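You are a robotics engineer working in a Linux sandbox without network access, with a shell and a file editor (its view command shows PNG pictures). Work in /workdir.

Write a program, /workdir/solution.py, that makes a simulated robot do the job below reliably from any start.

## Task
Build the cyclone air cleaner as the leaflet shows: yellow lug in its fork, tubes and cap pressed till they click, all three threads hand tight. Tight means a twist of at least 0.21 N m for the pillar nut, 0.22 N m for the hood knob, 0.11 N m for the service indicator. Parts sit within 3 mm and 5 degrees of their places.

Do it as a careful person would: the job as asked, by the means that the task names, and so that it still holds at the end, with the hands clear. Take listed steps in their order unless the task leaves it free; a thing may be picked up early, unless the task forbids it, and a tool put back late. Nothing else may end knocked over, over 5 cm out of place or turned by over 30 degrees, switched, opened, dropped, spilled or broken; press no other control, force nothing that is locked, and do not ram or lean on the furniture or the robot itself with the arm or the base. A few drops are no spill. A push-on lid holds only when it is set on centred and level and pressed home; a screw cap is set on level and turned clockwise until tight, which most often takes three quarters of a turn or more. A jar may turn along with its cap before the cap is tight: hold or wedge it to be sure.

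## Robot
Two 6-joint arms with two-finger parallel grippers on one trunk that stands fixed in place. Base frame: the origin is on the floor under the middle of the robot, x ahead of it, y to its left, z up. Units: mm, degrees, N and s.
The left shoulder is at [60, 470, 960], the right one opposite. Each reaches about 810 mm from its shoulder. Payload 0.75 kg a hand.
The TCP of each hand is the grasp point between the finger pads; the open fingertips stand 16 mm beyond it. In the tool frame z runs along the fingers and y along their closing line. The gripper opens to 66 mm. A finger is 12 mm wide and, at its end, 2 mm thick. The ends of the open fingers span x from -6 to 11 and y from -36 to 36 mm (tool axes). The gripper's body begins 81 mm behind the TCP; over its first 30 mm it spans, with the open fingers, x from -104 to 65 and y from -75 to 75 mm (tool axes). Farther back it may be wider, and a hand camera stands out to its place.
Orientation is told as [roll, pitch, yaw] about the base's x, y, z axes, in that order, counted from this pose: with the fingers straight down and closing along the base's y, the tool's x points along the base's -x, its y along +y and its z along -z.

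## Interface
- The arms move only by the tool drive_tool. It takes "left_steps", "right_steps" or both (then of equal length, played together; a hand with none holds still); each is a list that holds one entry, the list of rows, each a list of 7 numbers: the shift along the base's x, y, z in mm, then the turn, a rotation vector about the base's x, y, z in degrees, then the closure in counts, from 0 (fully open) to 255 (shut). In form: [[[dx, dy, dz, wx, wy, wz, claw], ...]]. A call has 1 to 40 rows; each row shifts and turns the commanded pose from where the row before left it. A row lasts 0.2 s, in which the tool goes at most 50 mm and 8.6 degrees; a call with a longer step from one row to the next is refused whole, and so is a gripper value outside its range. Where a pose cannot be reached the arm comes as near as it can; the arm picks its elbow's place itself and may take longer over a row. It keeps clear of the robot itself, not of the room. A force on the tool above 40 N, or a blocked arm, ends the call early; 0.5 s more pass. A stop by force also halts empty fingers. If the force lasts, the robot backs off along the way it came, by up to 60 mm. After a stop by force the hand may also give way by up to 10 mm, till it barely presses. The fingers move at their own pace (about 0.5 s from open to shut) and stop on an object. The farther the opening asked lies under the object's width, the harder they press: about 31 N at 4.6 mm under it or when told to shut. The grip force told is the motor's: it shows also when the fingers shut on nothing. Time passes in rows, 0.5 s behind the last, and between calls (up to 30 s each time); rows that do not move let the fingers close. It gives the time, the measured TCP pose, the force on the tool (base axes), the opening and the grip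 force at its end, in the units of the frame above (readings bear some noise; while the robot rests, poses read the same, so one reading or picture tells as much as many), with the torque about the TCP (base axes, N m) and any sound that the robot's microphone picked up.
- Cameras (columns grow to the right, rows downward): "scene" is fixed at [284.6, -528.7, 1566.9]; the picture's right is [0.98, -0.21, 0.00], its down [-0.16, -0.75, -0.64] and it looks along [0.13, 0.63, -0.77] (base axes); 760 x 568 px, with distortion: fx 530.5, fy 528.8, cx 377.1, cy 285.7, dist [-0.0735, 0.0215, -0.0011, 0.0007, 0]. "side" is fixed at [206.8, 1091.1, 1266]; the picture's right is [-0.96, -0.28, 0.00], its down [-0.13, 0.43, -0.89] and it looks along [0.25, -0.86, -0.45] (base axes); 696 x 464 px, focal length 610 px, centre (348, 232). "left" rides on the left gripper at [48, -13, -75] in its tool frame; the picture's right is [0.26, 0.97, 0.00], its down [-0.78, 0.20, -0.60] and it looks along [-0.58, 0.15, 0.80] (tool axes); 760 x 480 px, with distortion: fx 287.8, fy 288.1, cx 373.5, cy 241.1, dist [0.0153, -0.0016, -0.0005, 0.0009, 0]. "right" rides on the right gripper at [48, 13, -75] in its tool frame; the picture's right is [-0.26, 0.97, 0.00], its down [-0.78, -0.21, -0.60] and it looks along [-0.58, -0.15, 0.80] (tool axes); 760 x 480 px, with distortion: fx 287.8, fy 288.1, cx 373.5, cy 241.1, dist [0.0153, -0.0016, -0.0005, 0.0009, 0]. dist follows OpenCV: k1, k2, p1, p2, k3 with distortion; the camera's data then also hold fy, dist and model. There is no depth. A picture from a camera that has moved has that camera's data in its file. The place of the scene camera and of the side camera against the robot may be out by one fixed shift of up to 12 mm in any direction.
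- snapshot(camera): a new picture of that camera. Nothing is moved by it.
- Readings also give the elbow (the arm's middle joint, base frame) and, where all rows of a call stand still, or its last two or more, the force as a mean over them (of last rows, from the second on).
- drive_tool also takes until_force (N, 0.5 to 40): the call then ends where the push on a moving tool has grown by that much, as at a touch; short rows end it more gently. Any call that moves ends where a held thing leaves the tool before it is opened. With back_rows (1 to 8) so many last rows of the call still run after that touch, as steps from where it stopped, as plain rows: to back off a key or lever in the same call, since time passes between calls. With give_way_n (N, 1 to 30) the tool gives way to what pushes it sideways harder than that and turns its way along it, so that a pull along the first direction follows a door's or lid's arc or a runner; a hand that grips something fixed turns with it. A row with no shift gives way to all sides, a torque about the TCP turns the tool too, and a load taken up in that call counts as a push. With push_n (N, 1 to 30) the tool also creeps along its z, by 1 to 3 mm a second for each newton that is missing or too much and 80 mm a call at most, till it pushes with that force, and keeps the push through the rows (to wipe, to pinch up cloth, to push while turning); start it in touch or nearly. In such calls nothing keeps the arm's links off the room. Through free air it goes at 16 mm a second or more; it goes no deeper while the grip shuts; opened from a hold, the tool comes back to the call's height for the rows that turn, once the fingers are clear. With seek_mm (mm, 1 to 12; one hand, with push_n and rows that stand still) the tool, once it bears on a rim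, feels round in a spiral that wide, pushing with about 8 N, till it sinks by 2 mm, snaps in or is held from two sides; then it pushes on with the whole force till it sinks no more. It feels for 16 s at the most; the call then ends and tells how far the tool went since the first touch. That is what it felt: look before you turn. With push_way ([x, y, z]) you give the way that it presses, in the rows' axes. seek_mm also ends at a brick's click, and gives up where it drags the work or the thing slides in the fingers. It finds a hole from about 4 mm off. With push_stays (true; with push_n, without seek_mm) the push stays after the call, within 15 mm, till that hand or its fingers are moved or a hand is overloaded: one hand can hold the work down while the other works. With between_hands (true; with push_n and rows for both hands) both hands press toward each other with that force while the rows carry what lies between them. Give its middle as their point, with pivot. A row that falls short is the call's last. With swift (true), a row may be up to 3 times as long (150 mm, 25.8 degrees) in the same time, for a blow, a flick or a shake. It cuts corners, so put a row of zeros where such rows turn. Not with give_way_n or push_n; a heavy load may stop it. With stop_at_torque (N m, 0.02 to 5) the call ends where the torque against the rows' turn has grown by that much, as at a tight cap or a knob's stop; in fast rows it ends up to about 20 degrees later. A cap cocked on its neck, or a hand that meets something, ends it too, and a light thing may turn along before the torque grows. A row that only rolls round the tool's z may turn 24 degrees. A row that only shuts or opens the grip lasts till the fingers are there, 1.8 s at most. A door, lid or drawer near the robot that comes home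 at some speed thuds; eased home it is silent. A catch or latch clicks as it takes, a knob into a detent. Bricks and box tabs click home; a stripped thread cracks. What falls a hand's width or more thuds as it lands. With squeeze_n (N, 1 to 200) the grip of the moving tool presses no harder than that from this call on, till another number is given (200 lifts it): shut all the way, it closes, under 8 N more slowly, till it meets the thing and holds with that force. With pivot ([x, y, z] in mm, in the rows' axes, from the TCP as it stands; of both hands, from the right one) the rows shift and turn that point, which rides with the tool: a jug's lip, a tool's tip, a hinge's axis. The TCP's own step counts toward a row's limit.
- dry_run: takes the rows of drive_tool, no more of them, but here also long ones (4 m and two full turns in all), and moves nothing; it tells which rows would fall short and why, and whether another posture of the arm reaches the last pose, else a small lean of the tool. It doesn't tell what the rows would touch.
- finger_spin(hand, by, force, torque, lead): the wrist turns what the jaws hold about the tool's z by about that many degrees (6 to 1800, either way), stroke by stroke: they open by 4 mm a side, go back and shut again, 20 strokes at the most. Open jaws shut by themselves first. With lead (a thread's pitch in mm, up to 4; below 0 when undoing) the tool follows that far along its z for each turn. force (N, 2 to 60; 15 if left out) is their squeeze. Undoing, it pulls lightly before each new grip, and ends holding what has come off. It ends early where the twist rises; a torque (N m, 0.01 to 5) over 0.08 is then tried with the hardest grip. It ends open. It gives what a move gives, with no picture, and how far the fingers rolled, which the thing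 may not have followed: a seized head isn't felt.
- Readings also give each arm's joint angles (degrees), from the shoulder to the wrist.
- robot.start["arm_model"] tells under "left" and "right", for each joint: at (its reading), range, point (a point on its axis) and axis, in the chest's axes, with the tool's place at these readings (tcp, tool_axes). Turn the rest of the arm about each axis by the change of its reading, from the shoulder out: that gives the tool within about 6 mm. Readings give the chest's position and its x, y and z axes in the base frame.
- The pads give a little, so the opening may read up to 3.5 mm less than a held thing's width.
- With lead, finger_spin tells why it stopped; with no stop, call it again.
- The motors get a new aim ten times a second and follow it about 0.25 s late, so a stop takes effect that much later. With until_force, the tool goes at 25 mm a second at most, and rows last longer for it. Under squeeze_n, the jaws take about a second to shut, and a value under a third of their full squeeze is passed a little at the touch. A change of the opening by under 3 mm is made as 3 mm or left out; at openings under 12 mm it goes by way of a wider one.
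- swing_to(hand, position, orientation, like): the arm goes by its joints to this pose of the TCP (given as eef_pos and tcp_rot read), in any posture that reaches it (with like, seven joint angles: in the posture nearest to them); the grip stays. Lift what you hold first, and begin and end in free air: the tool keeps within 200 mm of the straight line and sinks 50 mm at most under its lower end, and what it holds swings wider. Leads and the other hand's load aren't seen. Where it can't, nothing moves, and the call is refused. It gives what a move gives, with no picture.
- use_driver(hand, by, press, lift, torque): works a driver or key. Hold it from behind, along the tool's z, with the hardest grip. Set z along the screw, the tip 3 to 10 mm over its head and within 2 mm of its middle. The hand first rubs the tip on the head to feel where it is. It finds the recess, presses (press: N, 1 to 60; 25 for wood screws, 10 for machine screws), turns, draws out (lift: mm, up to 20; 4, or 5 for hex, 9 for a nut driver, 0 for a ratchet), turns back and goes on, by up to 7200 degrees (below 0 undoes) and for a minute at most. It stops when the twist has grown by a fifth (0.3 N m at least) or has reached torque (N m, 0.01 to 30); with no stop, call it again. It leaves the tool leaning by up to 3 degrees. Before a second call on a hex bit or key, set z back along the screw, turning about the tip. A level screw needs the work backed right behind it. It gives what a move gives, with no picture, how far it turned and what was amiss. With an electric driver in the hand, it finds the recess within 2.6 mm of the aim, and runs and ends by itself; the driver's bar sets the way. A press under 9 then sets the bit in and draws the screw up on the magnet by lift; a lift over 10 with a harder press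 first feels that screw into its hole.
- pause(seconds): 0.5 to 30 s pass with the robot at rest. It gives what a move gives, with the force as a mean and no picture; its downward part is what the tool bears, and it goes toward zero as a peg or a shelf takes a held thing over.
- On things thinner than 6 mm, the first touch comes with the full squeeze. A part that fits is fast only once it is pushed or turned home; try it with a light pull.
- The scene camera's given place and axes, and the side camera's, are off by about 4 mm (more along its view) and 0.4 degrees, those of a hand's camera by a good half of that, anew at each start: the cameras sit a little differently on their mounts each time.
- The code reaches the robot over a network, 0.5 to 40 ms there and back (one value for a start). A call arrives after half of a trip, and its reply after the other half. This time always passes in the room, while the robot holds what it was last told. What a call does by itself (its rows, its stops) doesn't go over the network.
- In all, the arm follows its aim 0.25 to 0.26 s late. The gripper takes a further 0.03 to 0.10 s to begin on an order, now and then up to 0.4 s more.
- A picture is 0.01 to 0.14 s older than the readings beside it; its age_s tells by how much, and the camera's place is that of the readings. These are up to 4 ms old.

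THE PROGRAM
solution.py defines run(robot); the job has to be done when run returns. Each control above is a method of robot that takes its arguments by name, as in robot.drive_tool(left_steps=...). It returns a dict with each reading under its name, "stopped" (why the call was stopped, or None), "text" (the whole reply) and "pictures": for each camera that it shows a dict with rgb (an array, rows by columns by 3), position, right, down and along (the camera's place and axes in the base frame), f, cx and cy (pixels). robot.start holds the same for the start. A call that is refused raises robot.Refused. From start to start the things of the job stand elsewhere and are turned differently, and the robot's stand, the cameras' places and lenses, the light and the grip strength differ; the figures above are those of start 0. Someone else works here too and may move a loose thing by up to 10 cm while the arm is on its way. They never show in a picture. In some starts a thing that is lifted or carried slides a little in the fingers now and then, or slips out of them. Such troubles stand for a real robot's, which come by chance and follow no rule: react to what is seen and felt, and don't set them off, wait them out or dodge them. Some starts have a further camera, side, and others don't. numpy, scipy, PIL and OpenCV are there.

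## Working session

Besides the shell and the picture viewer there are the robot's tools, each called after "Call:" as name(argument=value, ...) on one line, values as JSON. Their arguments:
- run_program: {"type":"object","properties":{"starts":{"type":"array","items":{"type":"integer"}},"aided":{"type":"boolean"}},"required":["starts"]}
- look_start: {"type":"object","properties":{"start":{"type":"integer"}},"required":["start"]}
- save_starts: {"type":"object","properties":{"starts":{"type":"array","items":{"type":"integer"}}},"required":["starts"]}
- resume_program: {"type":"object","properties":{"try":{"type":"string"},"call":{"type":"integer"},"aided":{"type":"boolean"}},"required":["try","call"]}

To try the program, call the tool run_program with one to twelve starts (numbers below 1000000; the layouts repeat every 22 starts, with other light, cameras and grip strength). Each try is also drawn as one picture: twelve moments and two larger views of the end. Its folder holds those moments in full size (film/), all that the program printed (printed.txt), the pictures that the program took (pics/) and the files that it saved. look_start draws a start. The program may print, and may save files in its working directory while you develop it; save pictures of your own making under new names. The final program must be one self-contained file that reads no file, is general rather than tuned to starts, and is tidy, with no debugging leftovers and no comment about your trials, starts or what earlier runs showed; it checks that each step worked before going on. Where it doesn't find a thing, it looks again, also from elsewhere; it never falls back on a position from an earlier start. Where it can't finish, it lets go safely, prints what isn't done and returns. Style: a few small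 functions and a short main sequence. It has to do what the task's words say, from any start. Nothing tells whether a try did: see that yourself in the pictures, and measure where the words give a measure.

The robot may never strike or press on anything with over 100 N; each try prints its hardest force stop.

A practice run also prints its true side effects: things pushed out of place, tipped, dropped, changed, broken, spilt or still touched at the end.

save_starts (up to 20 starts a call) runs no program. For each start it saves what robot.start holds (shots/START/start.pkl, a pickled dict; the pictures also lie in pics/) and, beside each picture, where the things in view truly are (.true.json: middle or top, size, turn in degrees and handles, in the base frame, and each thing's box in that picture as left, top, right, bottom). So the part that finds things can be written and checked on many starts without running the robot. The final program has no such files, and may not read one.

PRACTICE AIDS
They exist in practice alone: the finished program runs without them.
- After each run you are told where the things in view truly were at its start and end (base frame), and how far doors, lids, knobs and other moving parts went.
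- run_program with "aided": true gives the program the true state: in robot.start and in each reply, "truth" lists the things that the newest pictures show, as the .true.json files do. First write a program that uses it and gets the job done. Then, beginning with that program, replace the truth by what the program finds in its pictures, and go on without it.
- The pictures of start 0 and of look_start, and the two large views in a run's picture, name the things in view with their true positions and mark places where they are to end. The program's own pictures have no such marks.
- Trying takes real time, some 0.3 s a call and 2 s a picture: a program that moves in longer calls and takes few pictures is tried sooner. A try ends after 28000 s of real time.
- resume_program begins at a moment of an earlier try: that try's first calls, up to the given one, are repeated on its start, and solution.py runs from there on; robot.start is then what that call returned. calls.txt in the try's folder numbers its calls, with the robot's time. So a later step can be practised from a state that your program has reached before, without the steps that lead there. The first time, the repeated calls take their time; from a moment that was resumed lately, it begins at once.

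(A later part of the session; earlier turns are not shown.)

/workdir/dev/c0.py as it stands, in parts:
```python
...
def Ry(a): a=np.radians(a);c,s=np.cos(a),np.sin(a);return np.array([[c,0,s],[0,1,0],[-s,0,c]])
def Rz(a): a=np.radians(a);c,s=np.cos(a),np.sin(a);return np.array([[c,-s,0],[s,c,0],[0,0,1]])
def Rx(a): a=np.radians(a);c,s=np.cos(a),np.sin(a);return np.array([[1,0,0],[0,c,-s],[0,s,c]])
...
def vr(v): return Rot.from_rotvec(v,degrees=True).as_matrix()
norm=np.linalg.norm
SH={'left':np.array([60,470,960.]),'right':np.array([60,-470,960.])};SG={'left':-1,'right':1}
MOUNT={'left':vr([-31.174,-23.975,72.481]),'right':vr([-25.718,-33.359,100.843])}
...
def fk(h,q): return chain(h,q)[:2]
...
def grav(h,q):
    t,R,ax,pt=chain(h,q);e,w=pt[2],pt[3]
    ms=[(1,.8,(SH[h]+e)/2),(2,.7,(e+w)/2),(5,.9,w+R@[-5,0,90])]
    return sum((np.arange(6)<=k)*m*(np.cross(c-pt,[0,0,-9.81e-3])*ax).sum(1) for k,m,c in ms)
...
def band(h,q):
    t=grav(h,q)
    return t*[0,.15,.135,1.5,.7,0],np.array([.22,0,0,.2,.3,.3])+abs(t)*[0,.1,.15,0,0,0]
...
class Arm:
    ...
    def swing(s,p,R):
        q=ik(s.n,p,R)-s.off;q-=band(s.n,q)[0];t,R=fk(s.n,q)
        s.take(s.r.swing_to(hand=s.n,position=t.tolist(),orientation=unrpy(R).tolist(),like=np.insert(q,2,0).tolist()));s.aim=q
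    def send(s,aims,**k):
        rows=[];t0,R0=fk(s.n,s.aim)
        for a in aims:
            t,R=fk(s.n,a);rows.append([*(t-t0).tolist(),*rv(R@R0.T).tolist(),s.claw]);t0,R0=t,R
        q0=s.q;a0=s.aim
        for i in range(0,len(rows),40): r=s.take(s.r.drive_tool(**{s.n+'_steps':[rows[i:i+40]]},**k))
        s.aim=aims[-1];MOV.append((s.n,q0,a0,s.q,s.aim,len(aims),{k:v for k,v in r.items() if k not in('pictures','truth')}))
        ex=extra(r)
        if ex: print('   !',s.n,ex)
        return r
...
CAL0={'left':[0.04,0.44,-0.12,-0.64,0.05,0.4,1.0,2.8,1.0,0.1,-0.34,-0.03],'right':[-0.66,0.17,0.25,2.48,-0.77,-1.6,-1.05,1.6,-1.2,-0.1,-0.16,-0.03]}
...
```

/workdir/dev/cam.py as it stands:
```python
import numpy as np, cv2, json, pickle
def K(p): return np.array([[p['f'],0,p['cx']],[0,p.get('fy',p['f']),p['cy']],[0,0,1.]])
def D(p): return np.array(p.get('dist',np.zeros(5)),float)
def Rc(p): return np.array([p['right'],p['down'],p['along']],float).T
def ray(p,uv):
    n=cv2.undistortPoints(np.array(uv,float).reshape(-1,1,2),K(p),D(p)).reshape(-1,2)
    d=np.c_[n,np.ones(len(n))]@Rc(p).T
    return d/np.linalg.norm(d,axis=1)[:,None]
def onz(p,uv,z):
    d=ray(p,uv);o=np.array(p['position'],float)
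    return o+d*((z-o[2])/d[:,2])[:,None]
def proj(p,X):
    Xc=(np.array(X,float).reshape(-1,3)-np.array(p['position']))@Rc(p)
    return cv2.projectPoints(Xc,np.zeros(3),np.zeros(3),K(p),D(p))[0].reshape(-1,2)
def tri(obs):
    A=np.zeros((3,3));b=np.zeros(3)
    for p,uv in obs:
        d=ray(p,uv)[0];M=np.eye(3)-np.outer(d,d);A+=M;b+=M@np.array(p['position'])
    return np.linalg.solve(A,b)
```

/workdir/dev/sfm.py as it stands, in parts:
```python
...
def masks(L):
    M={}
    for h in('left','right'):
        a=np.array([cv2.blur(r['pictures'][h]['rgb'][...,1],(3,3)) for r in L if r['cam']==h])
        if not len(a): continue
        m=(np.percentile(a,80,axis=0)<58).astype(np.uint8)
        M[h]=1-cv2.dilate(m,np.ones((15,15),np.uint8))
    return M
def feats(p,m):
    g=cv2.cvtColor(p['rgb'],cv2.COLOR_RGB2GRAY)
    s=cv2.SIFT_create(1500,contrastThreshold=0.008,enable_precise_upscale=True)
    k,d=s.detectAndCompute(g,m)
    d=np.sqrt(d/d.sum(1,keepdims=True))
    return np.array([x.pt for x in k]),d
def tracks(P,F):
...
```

View /workdir/v/a.png

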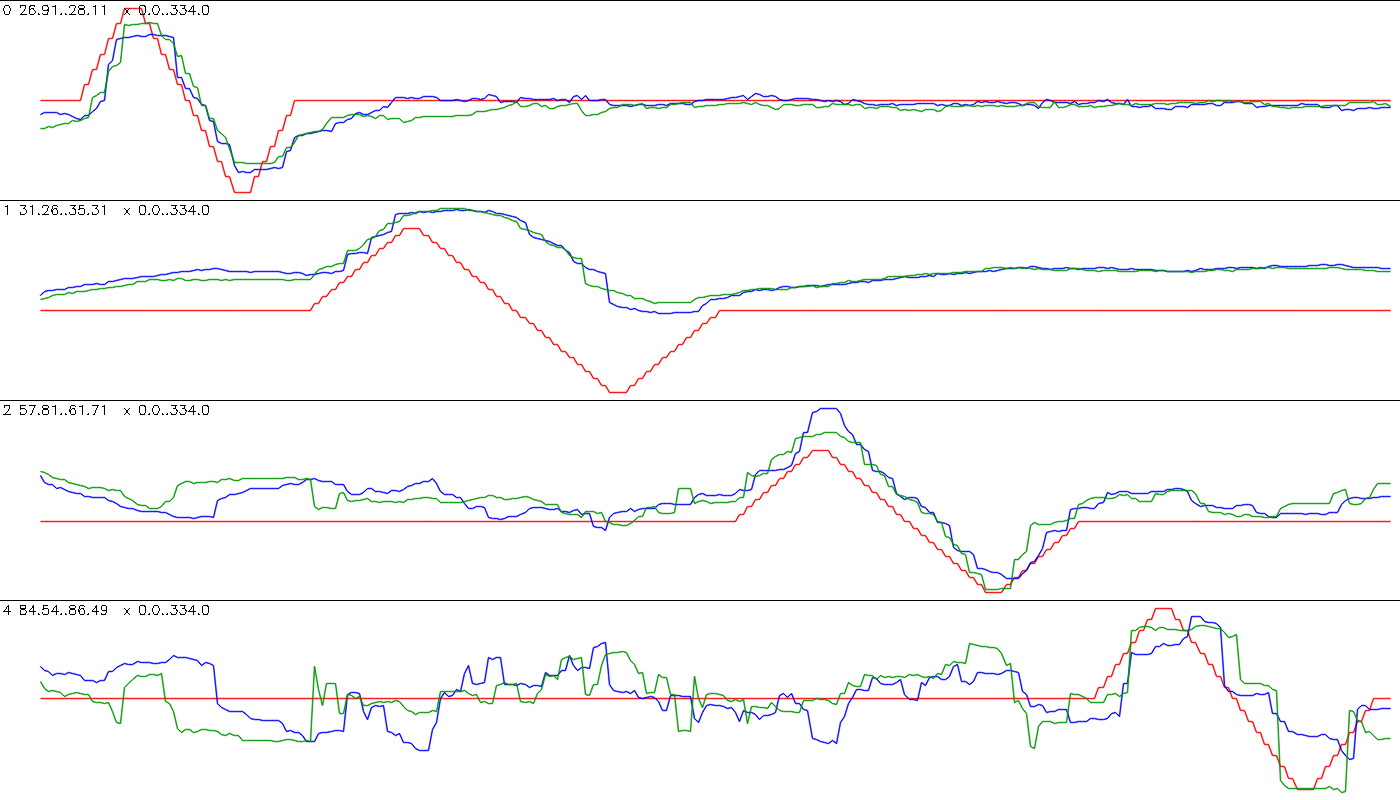

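```bash
cd /workdir/dev; cat > lg.py <<'E'
from c0 import *
from cam import K,D,ray,onz,proj,tri
import glob
def load(n):
    L=pickle.load(open(glob.glob(f'/workdir/runs/{n}*/log.pkl')[0],'rb'));P=[]
    for r in L:
        p=dict(r['pictures'][r['cam']])
        if r['cam'] in SH: p['position']=r['pose'][0];p['right'],p['down'],p['along']=r['pose'][1].T
        p['tag']=r['tag'];p['tcp']=r['tcp'];p['state']=r['state'];p['cam']=r['cam'];p['truth']=r.get('truth');P.append(p)
    return P
def zoom(p,c,half,n=380):
    """virtual upright pinhole view centred on c"""
    z=np.array(c)-p['position'];d=norm(z);z=z/d;x=np.cross(z,[0,0,1]);x/=norm(x);y=np.cross(z,x)
    v=dict(position=p['position'],right=x,down=y,along=z,f=n/2*d/half,cx=n/2,cy=n/2)
    uv=np.mgrid[:n,:n][::-1].reshape(2,-1).T;m=proj(p,p['position']+ray(v,uv)*100).reshape(n,n,2).astype(np.float32)
    v['rgb']=cv2.remap(p['rgb'],m,None,cv2.INTER_CUBIC);return v
def sheet(ims,cols,fn='/workdir/v/a.png'):
    ims=list(ims);ims+=[np.zeros_like(ims[0])]*(-len(ims)%cols)
    cv2.imwrite(fn,np.vstack([np.hstack(ims[i:i+cols]) for i in range(0,len(ims),cols)])[...,::-1])
def lab(im,t): return cv2.putText(np.ascontiguousarray(im),str(t),(3,14),0,.5,(255,255,0))
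E
python3 -c "
from lg import *
P=load('005');print([(i,p['tag']) for i,p in enumerate(P)])
S=[(0,(394,286,753),55),(1,(394,286,753),55),(2,(394,286,753),55),(20,(330,-194,754),35),(21,(330,-194,754),35),(23,(390,-125,765),35),(26,(390,-125,765),35),(30,(505,-251,751),30),(30,(397,-257,747),35),(31,(621,-179,751),65),(33,(621,-179,751),65),(38,(607,-1,758),90)]
sheet([lab(zoom(P[i],c,h)['rgb'],i) for i,c,h in S],4)
"
```

```text
[(0, 'tubes'), (1, 'tubes'), (2, 'tubes'), (3, 'elems'), (4, 'elems'), (5, 'elems'), (6, 'elems'), (7, 'head'), (8, 'head'), (9, 'head'), (10, 'head'), (11, 'can'), (12, 'can'), (13, 'can'), (14, 'can'), (15, 'can'), (16, 'can'), (17, 'port'), (18, 'outlet'), (19, 'ind'), (20, 'ind'), (21, 'ind'), (22, 'ind'), (23, 'washer'), (24, 'washer'), (25, 'washer'), (26, 'washer'), (27, 'capknob'), (28, 'capknob'), (29, 'capknob'), (30, 'capknob'), (31, 'nut'), (32, 'nut'), (33, 'nut'), (34, 'nut'), (35, 'hood'), (36, 'hood'), (37, 'hood'), (38, 'hood'), (39, 'fing'), (40, 'fing'), (41, 'fing'), (42, 'fing'), (43, 'fing'), (44, 'fing'), (45, 'fing'), (46, 'fing'), (47, 'other'), (48, 'gripper'), (49, 'other'), (50, 'gripper'), (51, 'other'), (52, 'gripper'), (53, 'other'), (54, 'gripper')]
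```

View /workdir/v/a.png

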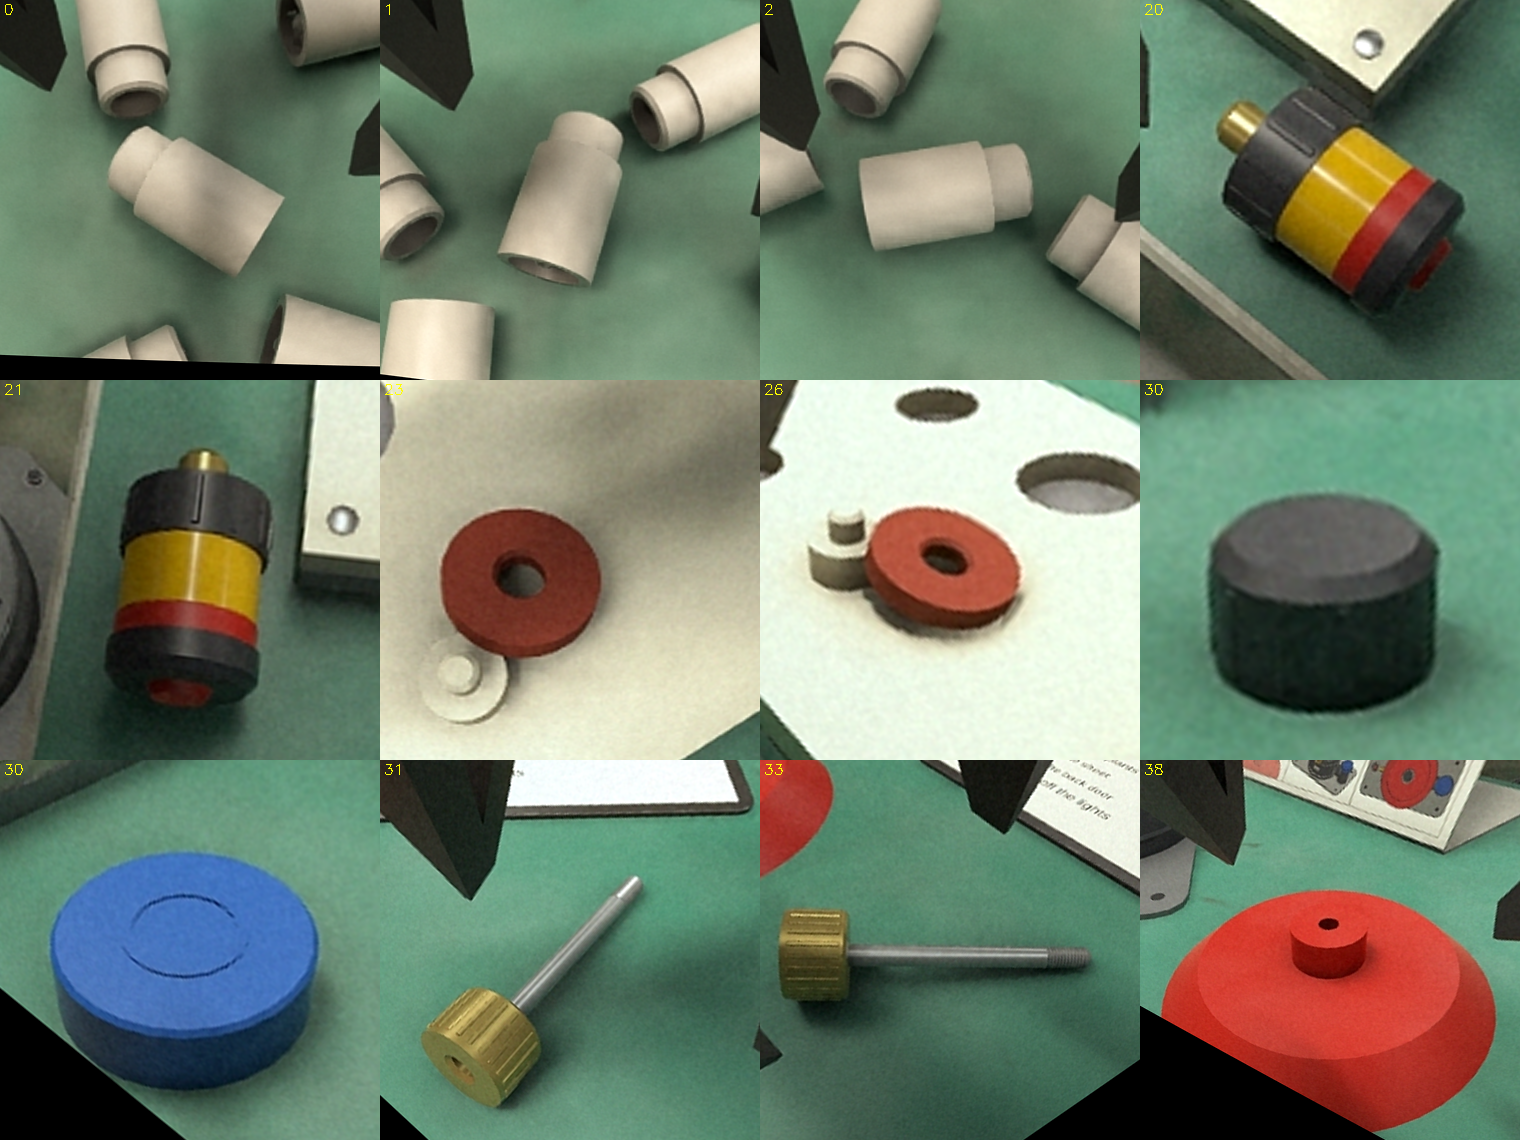

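```bash
cd /workdir/dev; python3 -c "
from lg import *
P=load('005')
S=[(4,(514,507,769),45),(6,(487,630,782),70),(8,(647,532,786),85),(10,(620,535,770),75),(13,(602,262,790),110),(15,(602,262,790),130),(17,(545,175,770),45),(18,(660,350,780),55)]
sheet([lab(zoom(P[i],c,h)['rgb'],i) for i,c,h in S],4)
g=lambda a:(255*(a/255)**.55).astype(np.uint8)
sheet([g(P[i]['rgb']) for i in (39,43,49,54)],2,'../v/b.png')
"
```

```text
(no output)
```

View /workdir/v/a.png

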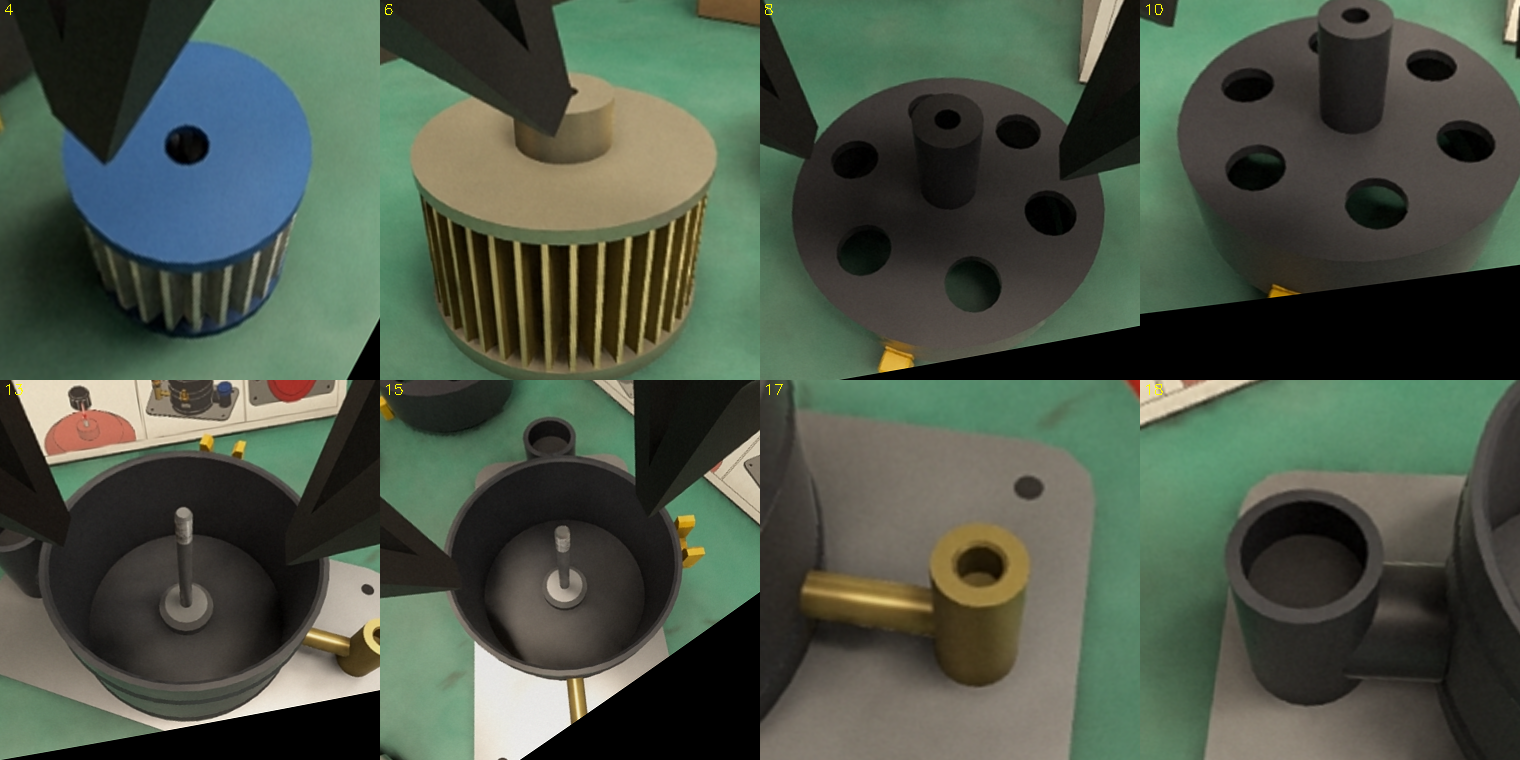

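View /workdir/v/b.png

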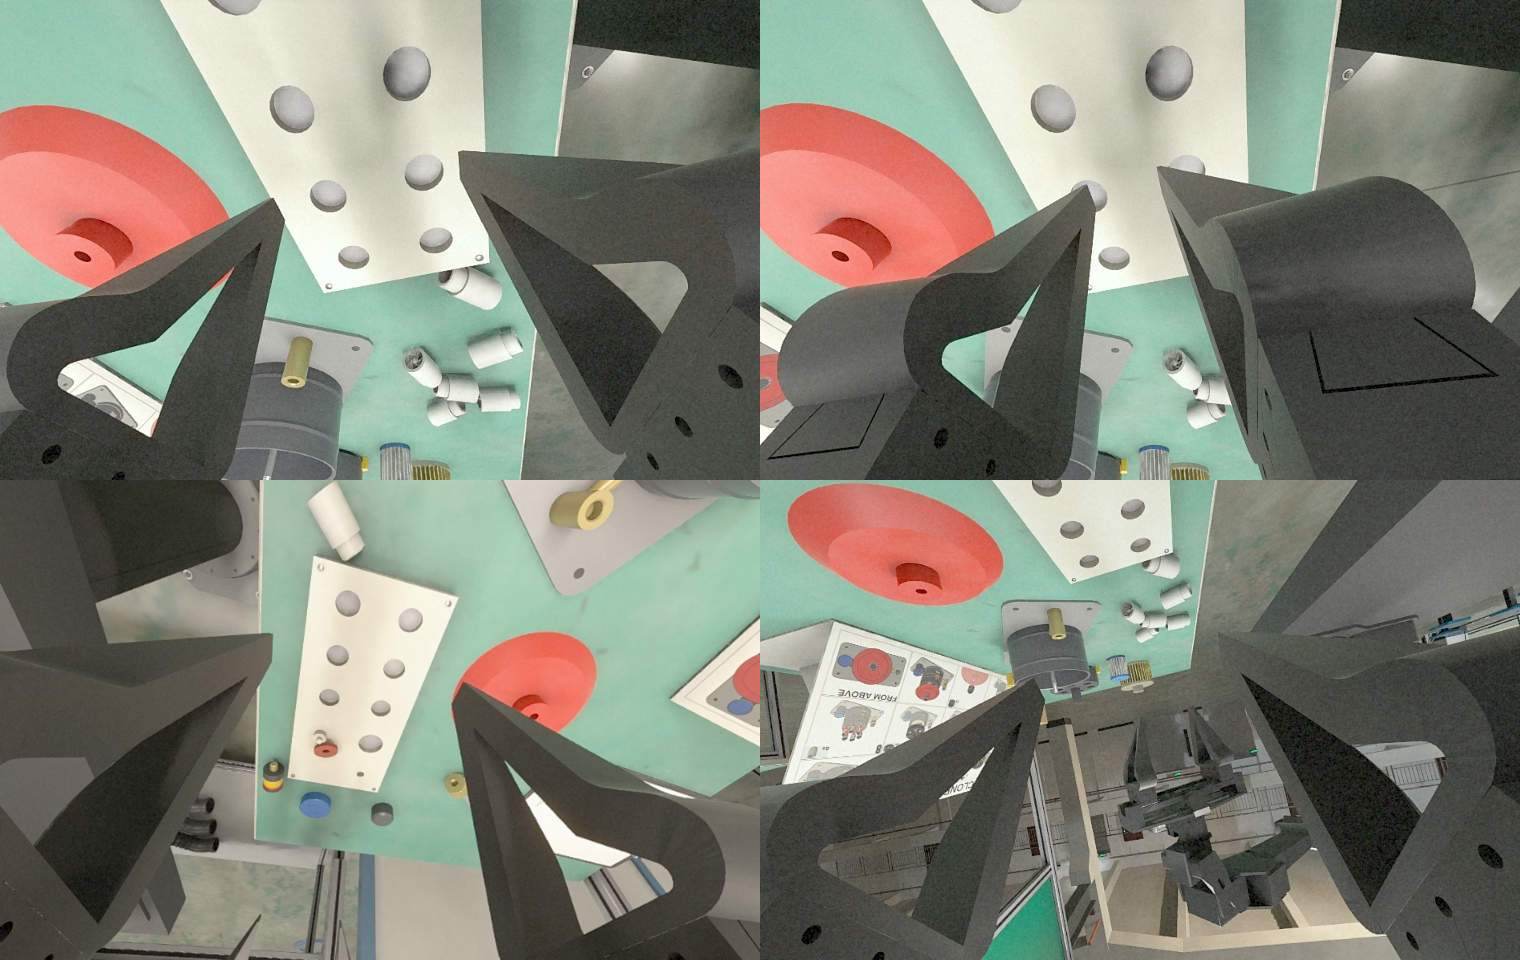

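```bash
cd /workdir/dev; cat > meas.py <<'E'
from lg import *
from scipy.ndimage import maximum_filter
from scipy.optimize import minimize
P=load('005')
M={}
for h in SH:
    a=np.array([cv2.blur(p['rgb'][...,1],(3,3)) for p in P if p['cam']==h and p['tag']!='fing'])
    M[h]=1-cv2.dilate((np.percentile(a,85,axis=0)<62).astype(np.uint8),np.ones((7,7),np.uint8))
for p in P:
    f=cv2.GaussianBlur(np.log(p['rgb'].astype(np.float32)+20),(0,0),.8)*1
    p['gx']=cv2.Sobel(f,-1,1,0)*M[p['cam']][...,None];p['gy']=cv2.Sobel(f,-1,0,1)*M[p['cam']][...,None]
def pj(p,X):
    c=(X-p['position'])@np.array([p['right'],p['down'],p['along']]).T;z=np.maximum(c[...,2],1);x=c[...,0]/z;y=c[...,1]/z;r=np.minimum(x*x+y*y,4);k=p['dist'];g=1+k[0]*r+k[1]*r*r
    return np.stack([(x*g+2*k[2]*x*y+k[3]*(r+2*x*x))*p['f']+p['cx'],(y*g+k[2]*(r+2*y*y)+2*k[3]*x*y)*p['fy']+p['cy']],-1).astype(np.float32)
def score(V,C,R=np.eye(3),o=np.zeros(3)):
    a=np.linspace(0,2*np.pi,90,endpoint=False);u=np.c_[np.cos(a),np.sin(a),0*a]
    X=(C[:,None,:3]+C[:,None,3:]*u)@R.T+o;s=0
    for p in V:
        m=pj(p,X);t=np.roll(m,1,1)-np.roll(m,-1,1);t/=norm(t,axis=2,keepdims=True)+1e-9
        g=cv2.remap(p['gx'],m,None,1)*t[...,1:]-cv2.remap(p['gy'],m,None,1)*t[...,:1]
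        g2=cv2.remap(p['gx'],m,None,1)*t[...,:1]+cv2.remap(p['gy'],m,None,1)*t[...,1:]
        s=s+np.sqrt(np.maximum(norm(g,axis=2)-2*norm(g2,axis=2),0)).mean(1)
    return s/len(V)
def peaks(name,idx,xy,rr,zz,n=5):
    V=[P[i] for i in idx];r,z=np.meshgrid(np.arange(*rr,.7),np.arange(*zz,.7)+740)
    C=np.c_[np.tile(xy,(r.size,1)),z.ravel(),r.ravel()];s=score(V,C).reshape(r.shape)
    k=np.flatnonzero(s==maximum_filter(s,5));k=k[np.argsort(-s.ravel()[k])][:n];print(name)
    for i in k:
        o=minimize(lambda c:-score(V,c[None])[0],C[i],method='Nelder-Mead',options=dict(initial_simplex=C[i]+np.r_[np.zeros((1,4)),np.eye(4)*1.5],xatol=.03,fatol=1e-3))
        print('   ',o.x-[0,0,740,0],round(-o.fun,2))
if __name__=='__main__':
    peaks('safety',range(3,11),(514,507),(3,30),(0,62))
    peaks('main',range(3,7),(487,630),(3,55),(0,88),7)
    peaks('head',[3,4,5,6,7,8,9,10],(652,531.4),(3,73),(0,96),6)
    peaks('can',range(11,19),(602,262),(3,75),(0,110),8)
    peaks('hood',range(35,47),(607,-1),(3,85),(-3,40),6)
    peaks('cap',range(27,31),(397,-257),(3,28),(-3,18),4)
    peaks('knob',range(27,31),(505,-251),(3,22),(-3,25),4)
    def px(i,c,h,uv): return zoom(P[i],c,h),uv
    print('port',tri([px(17,(545,175,770),45,(220,183)),(P[49],(597,30))]))
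    print('outlet',tri([px(18,(660,350,780),55,(164,175)),px(15,(602,262,790),130,(169,57))]))
    print('fork',tri([px(13,(602,262,790),110,(208,60)),px(15,(602,262,790),130,(307,141))]),tri([px(13,(602,262,790),110,(240,65)),px(15,(602,262,790),130,(317,172))]))
    print('holes',onz(zoom(P[8],(647,532,786),85),[(94,159),(103,250),(213,284),(291,213),(258,131)],790))
    p=P[39];t,R=p['tcp']
    for uv,y in (([(273,198),(284,219),(237,430),(222,479),(130,295),(100,303),(60,305),(20,330),(7,370),(20,405),(260,243),(156,342),(70,365),(195,455)],-33),([(459,151),(461,178),(590,420),(610,450),(600,183),(660,178),(710,200),(735,270),(725,320),(640,440)],33)):
        d=ray(p,uv)@R;o=(p['position']-t)@R;print((o+d*((y-o[1])/d[:,1])[:,None])[:,[0,2]].round(1).tolist())
E
time python3 meas.py
```

```text
safety
    [513.5  508.33  54.85   4.5 ] 1.48
    [513.49 508.33  54.88  25.95] 0.69
    [513.09 508.31  -2.31  26.18] 0.4
    [513.08 508.31  -2.32  26.19] 0.4
    [514.87 508.24  38.74   4.98] 0.34
main
    [486.09 631.93  80.67   4.66] 1.34
    [485.68 631.69  63.1   51.9 ] 0.8
    [486.05 631.88  63.05  17.16] 0.6
    [486.02 631.84  80.78  16.95] 0.56
    [487.05 630.03  14.21  11.41] 0.29
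    [485.36 630.99  -0.23  50.68] 0.29
    [484.72 630.91   4.54  51.45] 0.33
head
    [651.27 533.97  87.97   4.49] 1.57
    [651.25 533.98  87.97   4.5 ] 1.57
    [647.6  531.94  87.85   8.83] 0.53
    [650.9  533.86  44.04  69.71] 0.77
    [651.3  533.95  87.9   12.83] 0.79
    [651.01 533.92  43.88  12.76] 0.78
can
    [601.94 264.86  78.19  68.75] 0.85
    [599.25 266.05  79.2   66.03] 1.11
    [598.85 265.91  16.1   14.1 ] 1.09
    [598.66 265.9    4.35  65.8 ] 0.66
    [598.9  265.94  16.04  14.14] 1.09
    [598.95 265.92  11.7   17.9 ] 0.86
    [597.26 266.09   1.04  68.93] 0.79
    [597.28 266.63   0.96  68.76] 0.79
hood
    [606.91  -0.39  10.73  13.96] 0.74
    [605.01  -0.42  28.48  11.62] 0.73
    [608.37   2.12  30.45   4.53] 2.14
    [607.14  -0.63  24.28   7.19] 0.58
    [608.44   2.15  12.12  17.7 ] 1.01
    [608.21   1.81  12.73  61.64] 0.66
cap
    [ 397.09 -255.22   10.77   23.32] 0.89
    [ 396.22 -258.05    0.99   25.86] 0.5
    [ 396.69 -255.37   11.36   23.58] 0.88
    [ 397.55 -255.39   10.26   10.77] 0.31
knob
    [ 505.75 -248.87   -5.14   17.68] 0.92
    [ 505.69 -248.9    14.64   17.91] 0.95
    [ 502.77 -248.99   11.26   22.82] 0.46
    [ 504.64 -250.96    9.23    8.11] 0.29
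port [536.73 171.57 783.98]
outlet [659.26 358.49 796.12]
fork [668.61 231.92 823.15] [658.61 214.53 822.92]
holes [[652.11 577.85 790.  ]
 [610.57 559.88 790.  ]
 [605.75 514.74 790.  ]
 [642.07 487.74 790.  ]
 [683.46 506.11 790.  ]]
[[8.0, 16.6], [-1.2, 16.5], [-14.9, -49.7], [-15.3, -58.1], [22.8, -43.3], [25.3, -47.0], [28.7, -50.3], [29.6, -54.7], [27.3, -58.4], [23.6, -60.6], [3.8, -4.9], [14.0, -46.3], [22.4, -55.2], [-5.6, -56.9]]
[[8.8, 14.8], [-1.0, 15.3], [-5.2, -58.1], [-4.2, -62.0], [29.1, -49.9], [32.4, -55.9], [32.7, -59.7], [29.4, -62.8], [25.7, -63.9], [5.0, -63.9]]
real	0m11.004s
user	0m10.025s
sys	0m1.506s
```

```bash
cd /workdir/dev; cat > fit4.py <<'E'
import sys,os
from c0 import *
from cam import *
import sfm
from scipy.optimize import least_squares
L=[r for d in sys.argv[1:] for r in pickle.load(open(f'../runs/{d}/log.pkl','rb')) if r['tag']!='fing']
H=[r['cam'] for r in L];P=[r['pictures'][r['cam']] for r in L]
fn='/tmp/pairs_'+'_'.join(sys.argv[1:])+'.pkl'
if not os.path.exists(fn):
    M=sfm.masks(L);F=[sfm.feats(p,M[h]) for p,h in zip(P,H)];pickle.dump(sfm.tracks(P,F),open(fn,'wb'))
pr=pickle.load(open(fn,'rb'))
class Fake: pass
Q=[]
for r in L:
    f=Fake();f.start=r['state'];Q.append(Arm(f,r['cam']).q)
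Q=np.array(Q);TAU=np.array([grav(h,q) for h,q in zip(H,Q)]);LAG=np.array([(q-r['cq']-band(h,q)[0])/band(h,q)[1] for h,q,r in zip(H,Q,L)])
pr=[(i,j,a[::max(1,len(a)//40)],b[::max(1,len(a)//40)]) for i,j,a,b in pr if norm(P[i]['position']-P[j]['position'])>10]
I=np.concatenate([[i]*len(a) for i,j,a,b in pr]);J=np.concatenate([[j]*len(a) for i,j,a,b in pr])
A=np.vstack([np.c_[a,np.ones(len(a))] for i,j,a,b in pr]);B=np.vstack([np.c_[b,np.ones(len(a))] for i,j,a,b in pr]);print(len(pr),len(I))
G=dict(off=[3]*6,mt=[3]*3,mr=[.3]*3,flex=[1]*6,back=[.5]*6,lag=[.5]*6,bt=[5]*3,br=[1]*2,ln=[5]*5,gain=[2]*6,foc=[1]*3)
sl={};k=0
for n,v in G.items(): sl[n]=slice(k,k+len(v));k+=len(v)
N=k;hi=np.array([h=='right' for h in H]).astype(int)
def poses(x):
    C=[];Rr=[]
    for k,(h,q) in enumerate(zip(H,Q)):
        y=x.reshape(2,-1)[hi[k]];g=lambda n:y[sl[n]];s=SG[h]
        q=q+g('off')+g('flex')*TAU[k]+g('back')*np.tanh(TAU[k]/.02)+g('lag')*np.clip(LAG[k],-1,1)+g('gain')*(q-[30,30,70,0,80,0])/100
        A=Rx(g('br')[0])@Ry(g('br')[1])@Rz(s*q[0])@Ry(q[1]);B=A@Ry(q[2]);R=B@Rz(s*q[3])@Ry(q[4])@Rz(s*q[5]);l=g('ln')
        t=SH[h]+g('bt')+A@[59.55,l[3],300+l[0]]+B[:,2]*(300+l[1])+R[:,2]*199.8
        C.append(t+R@([48,13*s,-75]+g('mt')));Rr.append(R@MR[hi[k]]@MOUNT[h])
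    return np.array(C),np.array(Rr)
def rays(x):
    global MR
    y=x.reshape(2,-1);MR=[vr(v[sl['mr']]) for v in y]
    C,R=poses(x);fo=y[:,sl['foc']]/100
    adj=lambda A,I:A+np.c_[fo[hi[I],1:],fo[hi[I],0]]
    return C,R,np.einsum('nij,nj->ni',R[I],adj(A,I)),np.einsum('nij,nj->ni',R[J],adj(B,J))
def res(x):
    C,R,a,b=rays(x);t=C[I]-C[J]
    la=np.cross(t,b);lb=np.cross(t,a);e=(a*la).sum(1)
    la=np.einsum('nji,nj->ni',R[I],la)[:,:2];lb=np.einsum('nji,nj->ni',R[J],lb)[:,:2]
    return 288*e/np.sqrt((la**2).sum(1)+(lb**2).sum(1))
col=np.array([P[i]['rgb'][int(np.clip(a[1]*288+241,0,479)),int(np.clip(a[0]*288+373,0,759))] for i,a in zip(I,A)]).astype(float)
green=(col[:,1]>1.3*col[:,0])&(col[:,1]>col[:,2])&(col[:,1]>80)
def table(x):
    C,R,a,b=rays(x);t=C[J]-C[I];n=np.cross(a,b);s=(np.cross(t,b)*n).sum(1)/(n*n).sum(1);X=C[I]+a*s[:,None]
    ok=green&(abs(res(x))<1)&(abs(X[:,2]-740)<12)&(norm(n,axis=1)/norm(a,axis=1)/norm(b,axis=1)>.25)
    return [(int(m.sum()),np.percentile(X[m,2],[25,50,75]).round(1).tolist()) for m in(ok&(hi[I]==0)&(hi[J]==0),ok&(hi[I]==1)&(hi[J]==1)) if m.any()]
def fit(names,x,fs=.5):
    m=np.zeros(N,bool);sig=np.tile(np.concatenate(list(G.values())),2)
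    for n in names: m[sl[n]]=True
    m=np.tile(m,2);x=x*m
    def f(v):
        x[m]=v;r=res(x);return np.r_[np.sign(r)*fs*np.sqrt(np.log1p((r/fs)**2)),.5*v/sig[m]]
    o=least_squares(f,x[m].copy(),x_scale=sig[m],max_nfev=12);x[m]=o.x
    print(names,'cost',round(o.cost,1),'med',np.median(abs(res(x))).round(3),'table',table(x))
    for y in x.reshape(2,-1): print('    ',*[y[sl[n]] for n in names])
    return x
if __name__=='__main__':
    base=['off','mt','mr'];x=fit(base,np.zeros(2*N),3);x=fit(base,x)
    for e in(['flex'],['back'],['lag'],['bt','br'],['ln'],['gain'],['foc']): fit(base+e,x)
E
time python3 fit4.py 004_start0 005_start0
```

```text
877 34989
['off', 'mt', 'mr'] cost 12594.5 med 0.219 table [(136, [735.7, 736.6, 738.0]), (10, [735.5, 738.0, 740.2])]
     [ 0.12  0.44 -0.22 -0.69  0.15  0.41] [0.84 3.1  0.98] [ 0.11 -0.37 -0.03]
     [-0.7   0.22  0.02  2.55 -0.56 -1.66] [-1.11  1.5  -2.97] [-0.08 -0.1  -0.03]
['off', 'mt', 'mr'] cost 2137.3 med 0.218 table [(136, [735.8, 736.6, 738.1]), (12, [735.5, 738.1, 740.2])]
     [ 0.12  0.43 -0.22 -0.69  0.15  0.42] [0.84 3.09 0.99] [ 0.11 -0.37 -0.03]
     [-0.7   0.25 -0.    2.54 -0.56 -1.66] [-1.25  1.54 -3.18] [-0.09 -0.09 -0.03]
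['off', 'mt', 'mr', 'flex'] cost 2123.6 med 0.215 table [(137, [735.7, 736.7, 738.0]), (11, [734.9, 737.5, 740.0])]
     [ 0.1   0.31 -0.18 -0.7   0.12  0.42] [0.7  3.13 1.18] [ 0.12 -0.35 -0.03] [ 0.    0.01  0.02  0.01  0.05 -0.29]
     [-0.67  0.38 -0.2   2.53 -0.57 -1.67] [-1.27  1.46 -3.  ] [-0.09 -0.09 -0.03] [ 0.   -0.01  0.03  0.04 -0.03  0.53]
['off', 'mt', 'mr', 'back'] cost 2131.3 med 0.218 table [(138, [735.6, 736.4, 738.0]), (12, [735.3, 737.0, 739.0])]
     [ 0.12  0.43 -0.21 -0.7   0.14  0.42] [0.84 3.13 1.02] [ 0.11 -0.36 -0.03] [-0.    0.01 -0.01  0.    0.01 -0.  ]
     [-0.7   0.25 -0.02  2.54 -0.55 -1.65] [-1.17  1.54 -3.03] [-0.08 -0.09 -0.03] [-0.    0.01 -0.    0.02 -0.    0.02]
['off', 'mt', 'mr', 'lag'] cost 2077.7 med 0.208 table [(135, [736.0, 736.9, 738.3]), (10, [735.6, 738.0, 740.3])]
     [ 0.1   0.42 -0.2  -0.7   0.16  0.42] [0.89 3.24 1.  ] [ 0.11 -0.37 -0.03] [0.01 0.   0.02 0.   0.02 0.  ]
     [-0.68  0.24 -0.01  2.53 -0.57 -1.64] [-1.25  1.7  -3.05] [-0.05 -0.09 -0.03] [-0.   -0.01 -0.   -0.02  0.03 -0.  ]
['off', 'mt', 'mr', 'bt', 'br'] cost 2126.7 med 0.217 table [(135, [735.0, 736.4, 737.6]), (12, [735.6, 738.4, 740.4])]
     [ 0.16  0.49 -0.22 -0.69  0.14  0.42] [0.78 3.07 0.95] [ 0.11 -0.35 -0.03] [-0.14  0.74  0.19] [-0.12  0.01]
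     [-0.65  0.27 -0.01  2.53 -0.55 -1.65] [-1.48  1.61 -3.58] [-0.07 -0.07 -0.03] [ 0.14 -0.74 -0.19] [ 0.01 -0.01]
['off', 'mt', 'mr', 'ln'] cost 2127.2 med 0.217 table [(135, [736.1, 737.1, 738.5]), (11, [735.1, 737.6, 740.1])]
     [ 0.1   0.43 -0.21 -0.69  0.15  0.43] [0.77 3.1  0.81] [ 0.11 -0.37 -0.03] [-0.26 -0.51  0.    0.36  0.  ]
     [-0.62  0.25 -0.06  2.55 -0.54 -1.65] [-1.45  1.57 -3.35] [-0.09 -0.08 -0.03] [-0.62  0.37  0.   -0.42  0.  ]
['off', 'mt', 'mr', 'gain'] cost 2103.1 med 0.212 table [(137, [735.5, 736.4, 737.9]), (12, [734.4, 737.4, 739.4])]
     [ 0.06  0.29  0.03 -0.69  0.07  0.42] [0.77 3.08 1.33] [ 0.11 -0.35 -0.03] [ 0.06 -0.03 -0.15 -0.   -0.14  0.03]
     [-0.64  0.29 -0.02  2.55 -0.63 -1.64] [-1.47  1.58 -2.57] [-0.09 -0.09 -0.03] [ 0.07 -0.13 -0.08 -0.06 -0.13  0.02]
['off', 'mt', 'mr', 'foc'] cost 2111.6 med 0.216 table [(136, [735.9, 736.7, 738.2]), (11, [735.2, 737.7, 739.6])]
     [ 0.1   0.42 -0.21 -0.7   0.15  0.4 ] [0.6  3.05 1.25] [ 0.14 -0.33 -0.03] [-0.13  0.08  0.08]
     [-0.69  0.24 -0.01  2.54 -0.57 -1.6 ] [-0.72  0.61 -2.82] [-0.04 -0.07 -0.02] [0.04 0.38 0.1 ]
real	1m56.034s
user	2m59.860s
sys	0m0.951s
```

```bash
cd /workdir/dev; python3 - <<'E'
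import re
s=open('c0.py').read()
s=re.sub(r"CAL0=.*","CAL0={'left':[0.12,0.43,-0.22,-0.69,0.15,0.42,0.84,3.09,0.99,0.11,-0.37,-0.03],'right':[-0.7,0.25,0,2.54,-0.56,-1.66,-1.25,1.54,-3.18,-0.09,-0.09,-0.03]}",s)
open('c0.py','w').write(s)
s=open('lg.py').read()
s=s.replace("def load(n):","def load(n,cal=None):").replace("        if r['cam'] in SH:","""        if cal:
            h=r['cam'];c=np.array(cal[h]);t,R=r['tcp']=fk(h,r['q']+c[:6]);r['pose']=(t+R@([48,13*SG[h],-75]+c[6:9]),R@vr(c[9:12])@MOUNT[h])
        if r['cam'] in SH:""")
open('lg.py','w').write(s)
E
sed -i "s/P=load('005')/P=load('005',CAL0)/; s/(0,62)/(-6,62)/; s/(-3,18)/(-6,18)/; s/(-3,25)/(-6,25)/; s/(-3,40)/(-6,40)/" meas.py; python3 meas.py | awk '{ if ($NF+0>0.5 || $0 !~ /\] [0-9]/) print }' | uniq; python3 -c "
from lg import *
P=load('005',CAL0);out=[]
for h in SH:
    a=np.array([np.log(p['rgb'][...,1]+8.) for p in P if p['cam']==h and p['tag']!='fing']).mean(0)
    a=np.clip((a-np.percentile(a,.5))/1.6,0,1)**.7*255
    out.append(np.dstack([a.astype(np.uint8)]*3))
sheet(out,2)"
```

```text
safety
    [513.75 508.14  55.71   4.55] 1.44
    [513.79 508.16  55.67  25.94] 0.68
main
    [486.6  631.48  81.66   4.62] 1.32
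    [486.24 631.4   63.99  51.86] 0.81
    [486.52 631.45  63.87  16.99] 0.6
    [486.48 631.52  81.79  16.9 ] 0.55
head
    [651.46 533.53  88.86   4.48] 1.56
    [651.45 533.52  88.89   4.48] 1.56
    [651.03 533.49  45.03  69.59] 0.78
    [651.49 533.49  88.84  12.85] 0.79
    [651.15 533.55  44.79  12.74] 0.79
    [651.2  533.59  44.8   12.78] 0.79
can
    [599.29 265.56  80.19  65.91] 1.11
    [598.84 265.45  17.21  14.06] 1.1
    [598.69 265.32   5.35  65.62] 0.67
    [598.96 265.44  12.94  17.88] 0.88
    [598.17 266.44   1.01  69.05] 0.78
    [597.2  265.51   2.02  68.62] 0.79
    [598.87 265.43  17.23  14.08] 1.1
    [604.69 264.15  15.62   9.15] 0.54
hood
    [608.48   2.02  32.59   4.54] 2.24
    [606.29  -0.78  13.52  13.87] 0.74
    [601.53  -3.28  33.84  11.33] 0.76
    [607.69  -3.01  27.24   7.3 ] 0.62
    [608.54   2.01  14.23  17.72] 1.02
    [607.72   1.23  15.14  61.41] 0.67
cap
    [ 397.81 -255.04   13.56   23.27] 0.89
    [ 397.35 -255.17   14.06   23.54] 0.87
knob
    [ 506.05 -248.7    -2.07   17.68] 0.93
    [ 505.91 -248.82   17.67   17.79] 0.97
    [ 505.95 -248.82   20.65   14.77] 0.8
port [537.82 171.08 782.65]
outlet [659.36 358.45 796.16]
fork [669.06 231.94 822.62] [658.97 214.5  822.47]
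holes [[651.92 577.85 790.  ]
 [610.5  559.78 790.  ]
 [605.86 514.58 790.  ]
 [642.28 487.71 790.  ]
 [683.48 506.26 790.  ]]
[[7.9, 14.6], [-1.2, 14.4], [-14.9, -51.6], [-15.4, -60.0], [22.7, -45.3], [25.1, -49.0], [28.6, -52.3], [29.4, -56.7], [27.1, -60.4], [23.5, -62.6], [3.7, -6.9], [13.9, -48.3], [22.3, -57.1], [-5.7, -58.9]]
[[8.5, 13.2], [-1.3, 13.7], [-5.5, -60.0], [-4.5, -63.9], [28.8, -51.8], [32.2, -57.8], [32.4, -61.7], [29.1, -64.7], [25.5, -65.8], [4.7, -65.8]]
```

View /workdir/v/a.png

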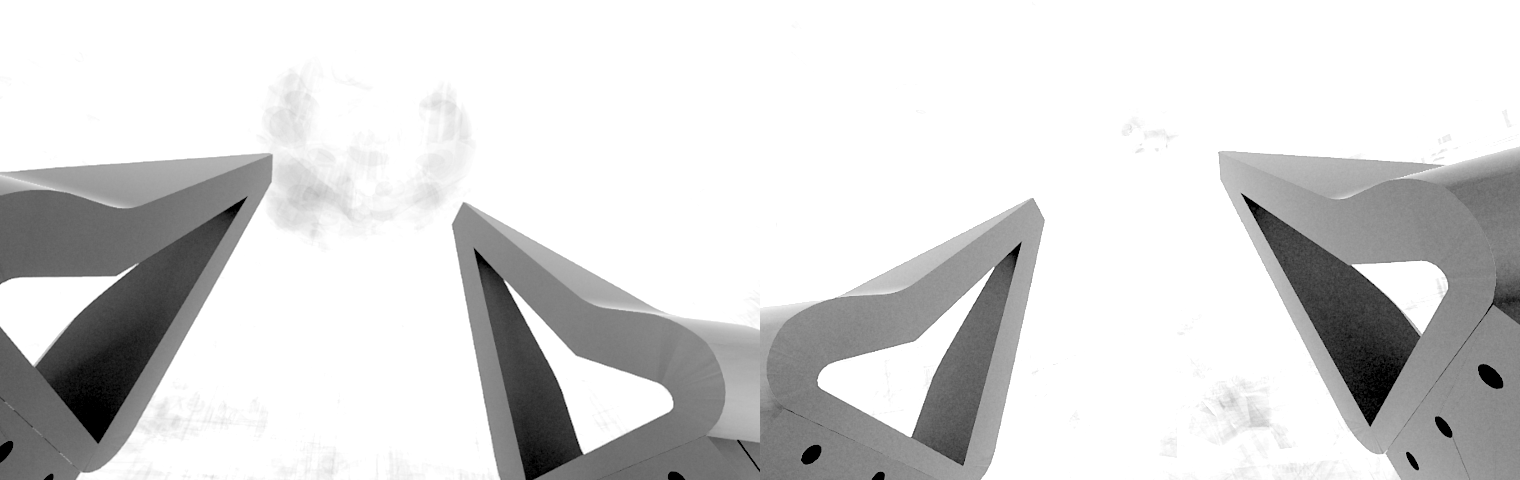

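```bash
cd /workdir/dev
python3 - <<'E'
from lg import *
from scipy.optimize import least_squares
P=load('005',CAL0);base={h:[p for p in P if p['cam']==h][0] for h in SH}
O={('left',-1):dict(A=(272,153),B=(272,181),apex=(247,196),base=(98,443),knee=(128,208),wk=(117,275)),
('left',1):dict(A=(463,202),B=(453,223),apex=(474,247),wk=(576,355),knee=(590,303)),
('right',-1):dict(A=(273,198),B=(284,219),apex=(261,242),base=(203,465),wk=(155,341),knee=(137,291),h1=(51,454),h2=(118,478)),
('right',1):dict(A=(459,151),B=(461,178),apex=(481,193),base=(610,426),wk=(592,264),knee=(577,199),h1=(684,427),h2=(652,461))}
def cam(h,s,c):
    p=dict(base[h]);m=np.array([1,s,1]);p['position']=([48,13*SG[h],-75]+c[:3])*m;p['right'],p['down'],p['along']=(vr(c[3:])@MOUNT[h]).T*m;return p
for n in('A','B','apex','base','wk','knee','h1','h2'):
    obs=[(cam(h,s,np.array(CAL0[h][6:])),o[n]) for (h,s),o in O.items() if n in o];X=tri(obs)
    print(n,X,[(proj(p,X)[0]-uv).round(1).tolist() for p,uv in obs], [tri(obs[i:i+2]) for i in range(0,len(obs),2)] if len(obs)==4 else '')
E
```

```text
A [ 8.01 33.31 15.76] [[-1.4, 2.3], [-0.1, 0.7], [0.0, -1.6], [-0.8, -1.4]] [array([ 9.06, 32.66, 14.7 ]), array([ 7.58, 33.46, 15.45])]
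B [-0.57 32.65 14.03] [[-2.0, 1.2], [-0.9, 1.6], [-0.1, -1.1], [-1.4, -2.0]] [array([ 1.71, 31.28, 11.13]), array([-1.55, 33.16, 14.64])]
apex [ 2.4  34.54 -3.26] [[-1.7, 2.5], [-0.5, 2.0], [0.2, -1.8], [-1.0, -2.8]] [array([ 3.67, 33.87, -3.95]), array([ 1.98, 34.57, -3.92])]
base [-16.39  39.5  -56.67] [[-3.6, 7.1], [1.0, -1.9], [-1.2, -4.4]] 
wk [  9.77  39.57 -43.52] [[-6.4, 5.0], [-0.4, 3.4], [1.6, -3.2], [-3.5, -5.4]] [array([ 11.45,  38.1 , -43.93]), array([  9.46,  39.68, -44.22])]
knee [ 19.28  38.53 -39.13] [[-4.7, 4.0], [2.0, 3.7], [3.5, -3.1], [-2.7, -4.8]] [array([ 19.66,  38.19, -38.6 ]), array([ 19.42,  38.19, -40.38])]
h1 [ 18.3   30.27 -67.59] [[-11.0, 18.4], [-18.4, -24.2]] 
h2 [  7.77  31.49 -66.95] [[-6.8, 14.1], [-11.9, -18.0]] 
```

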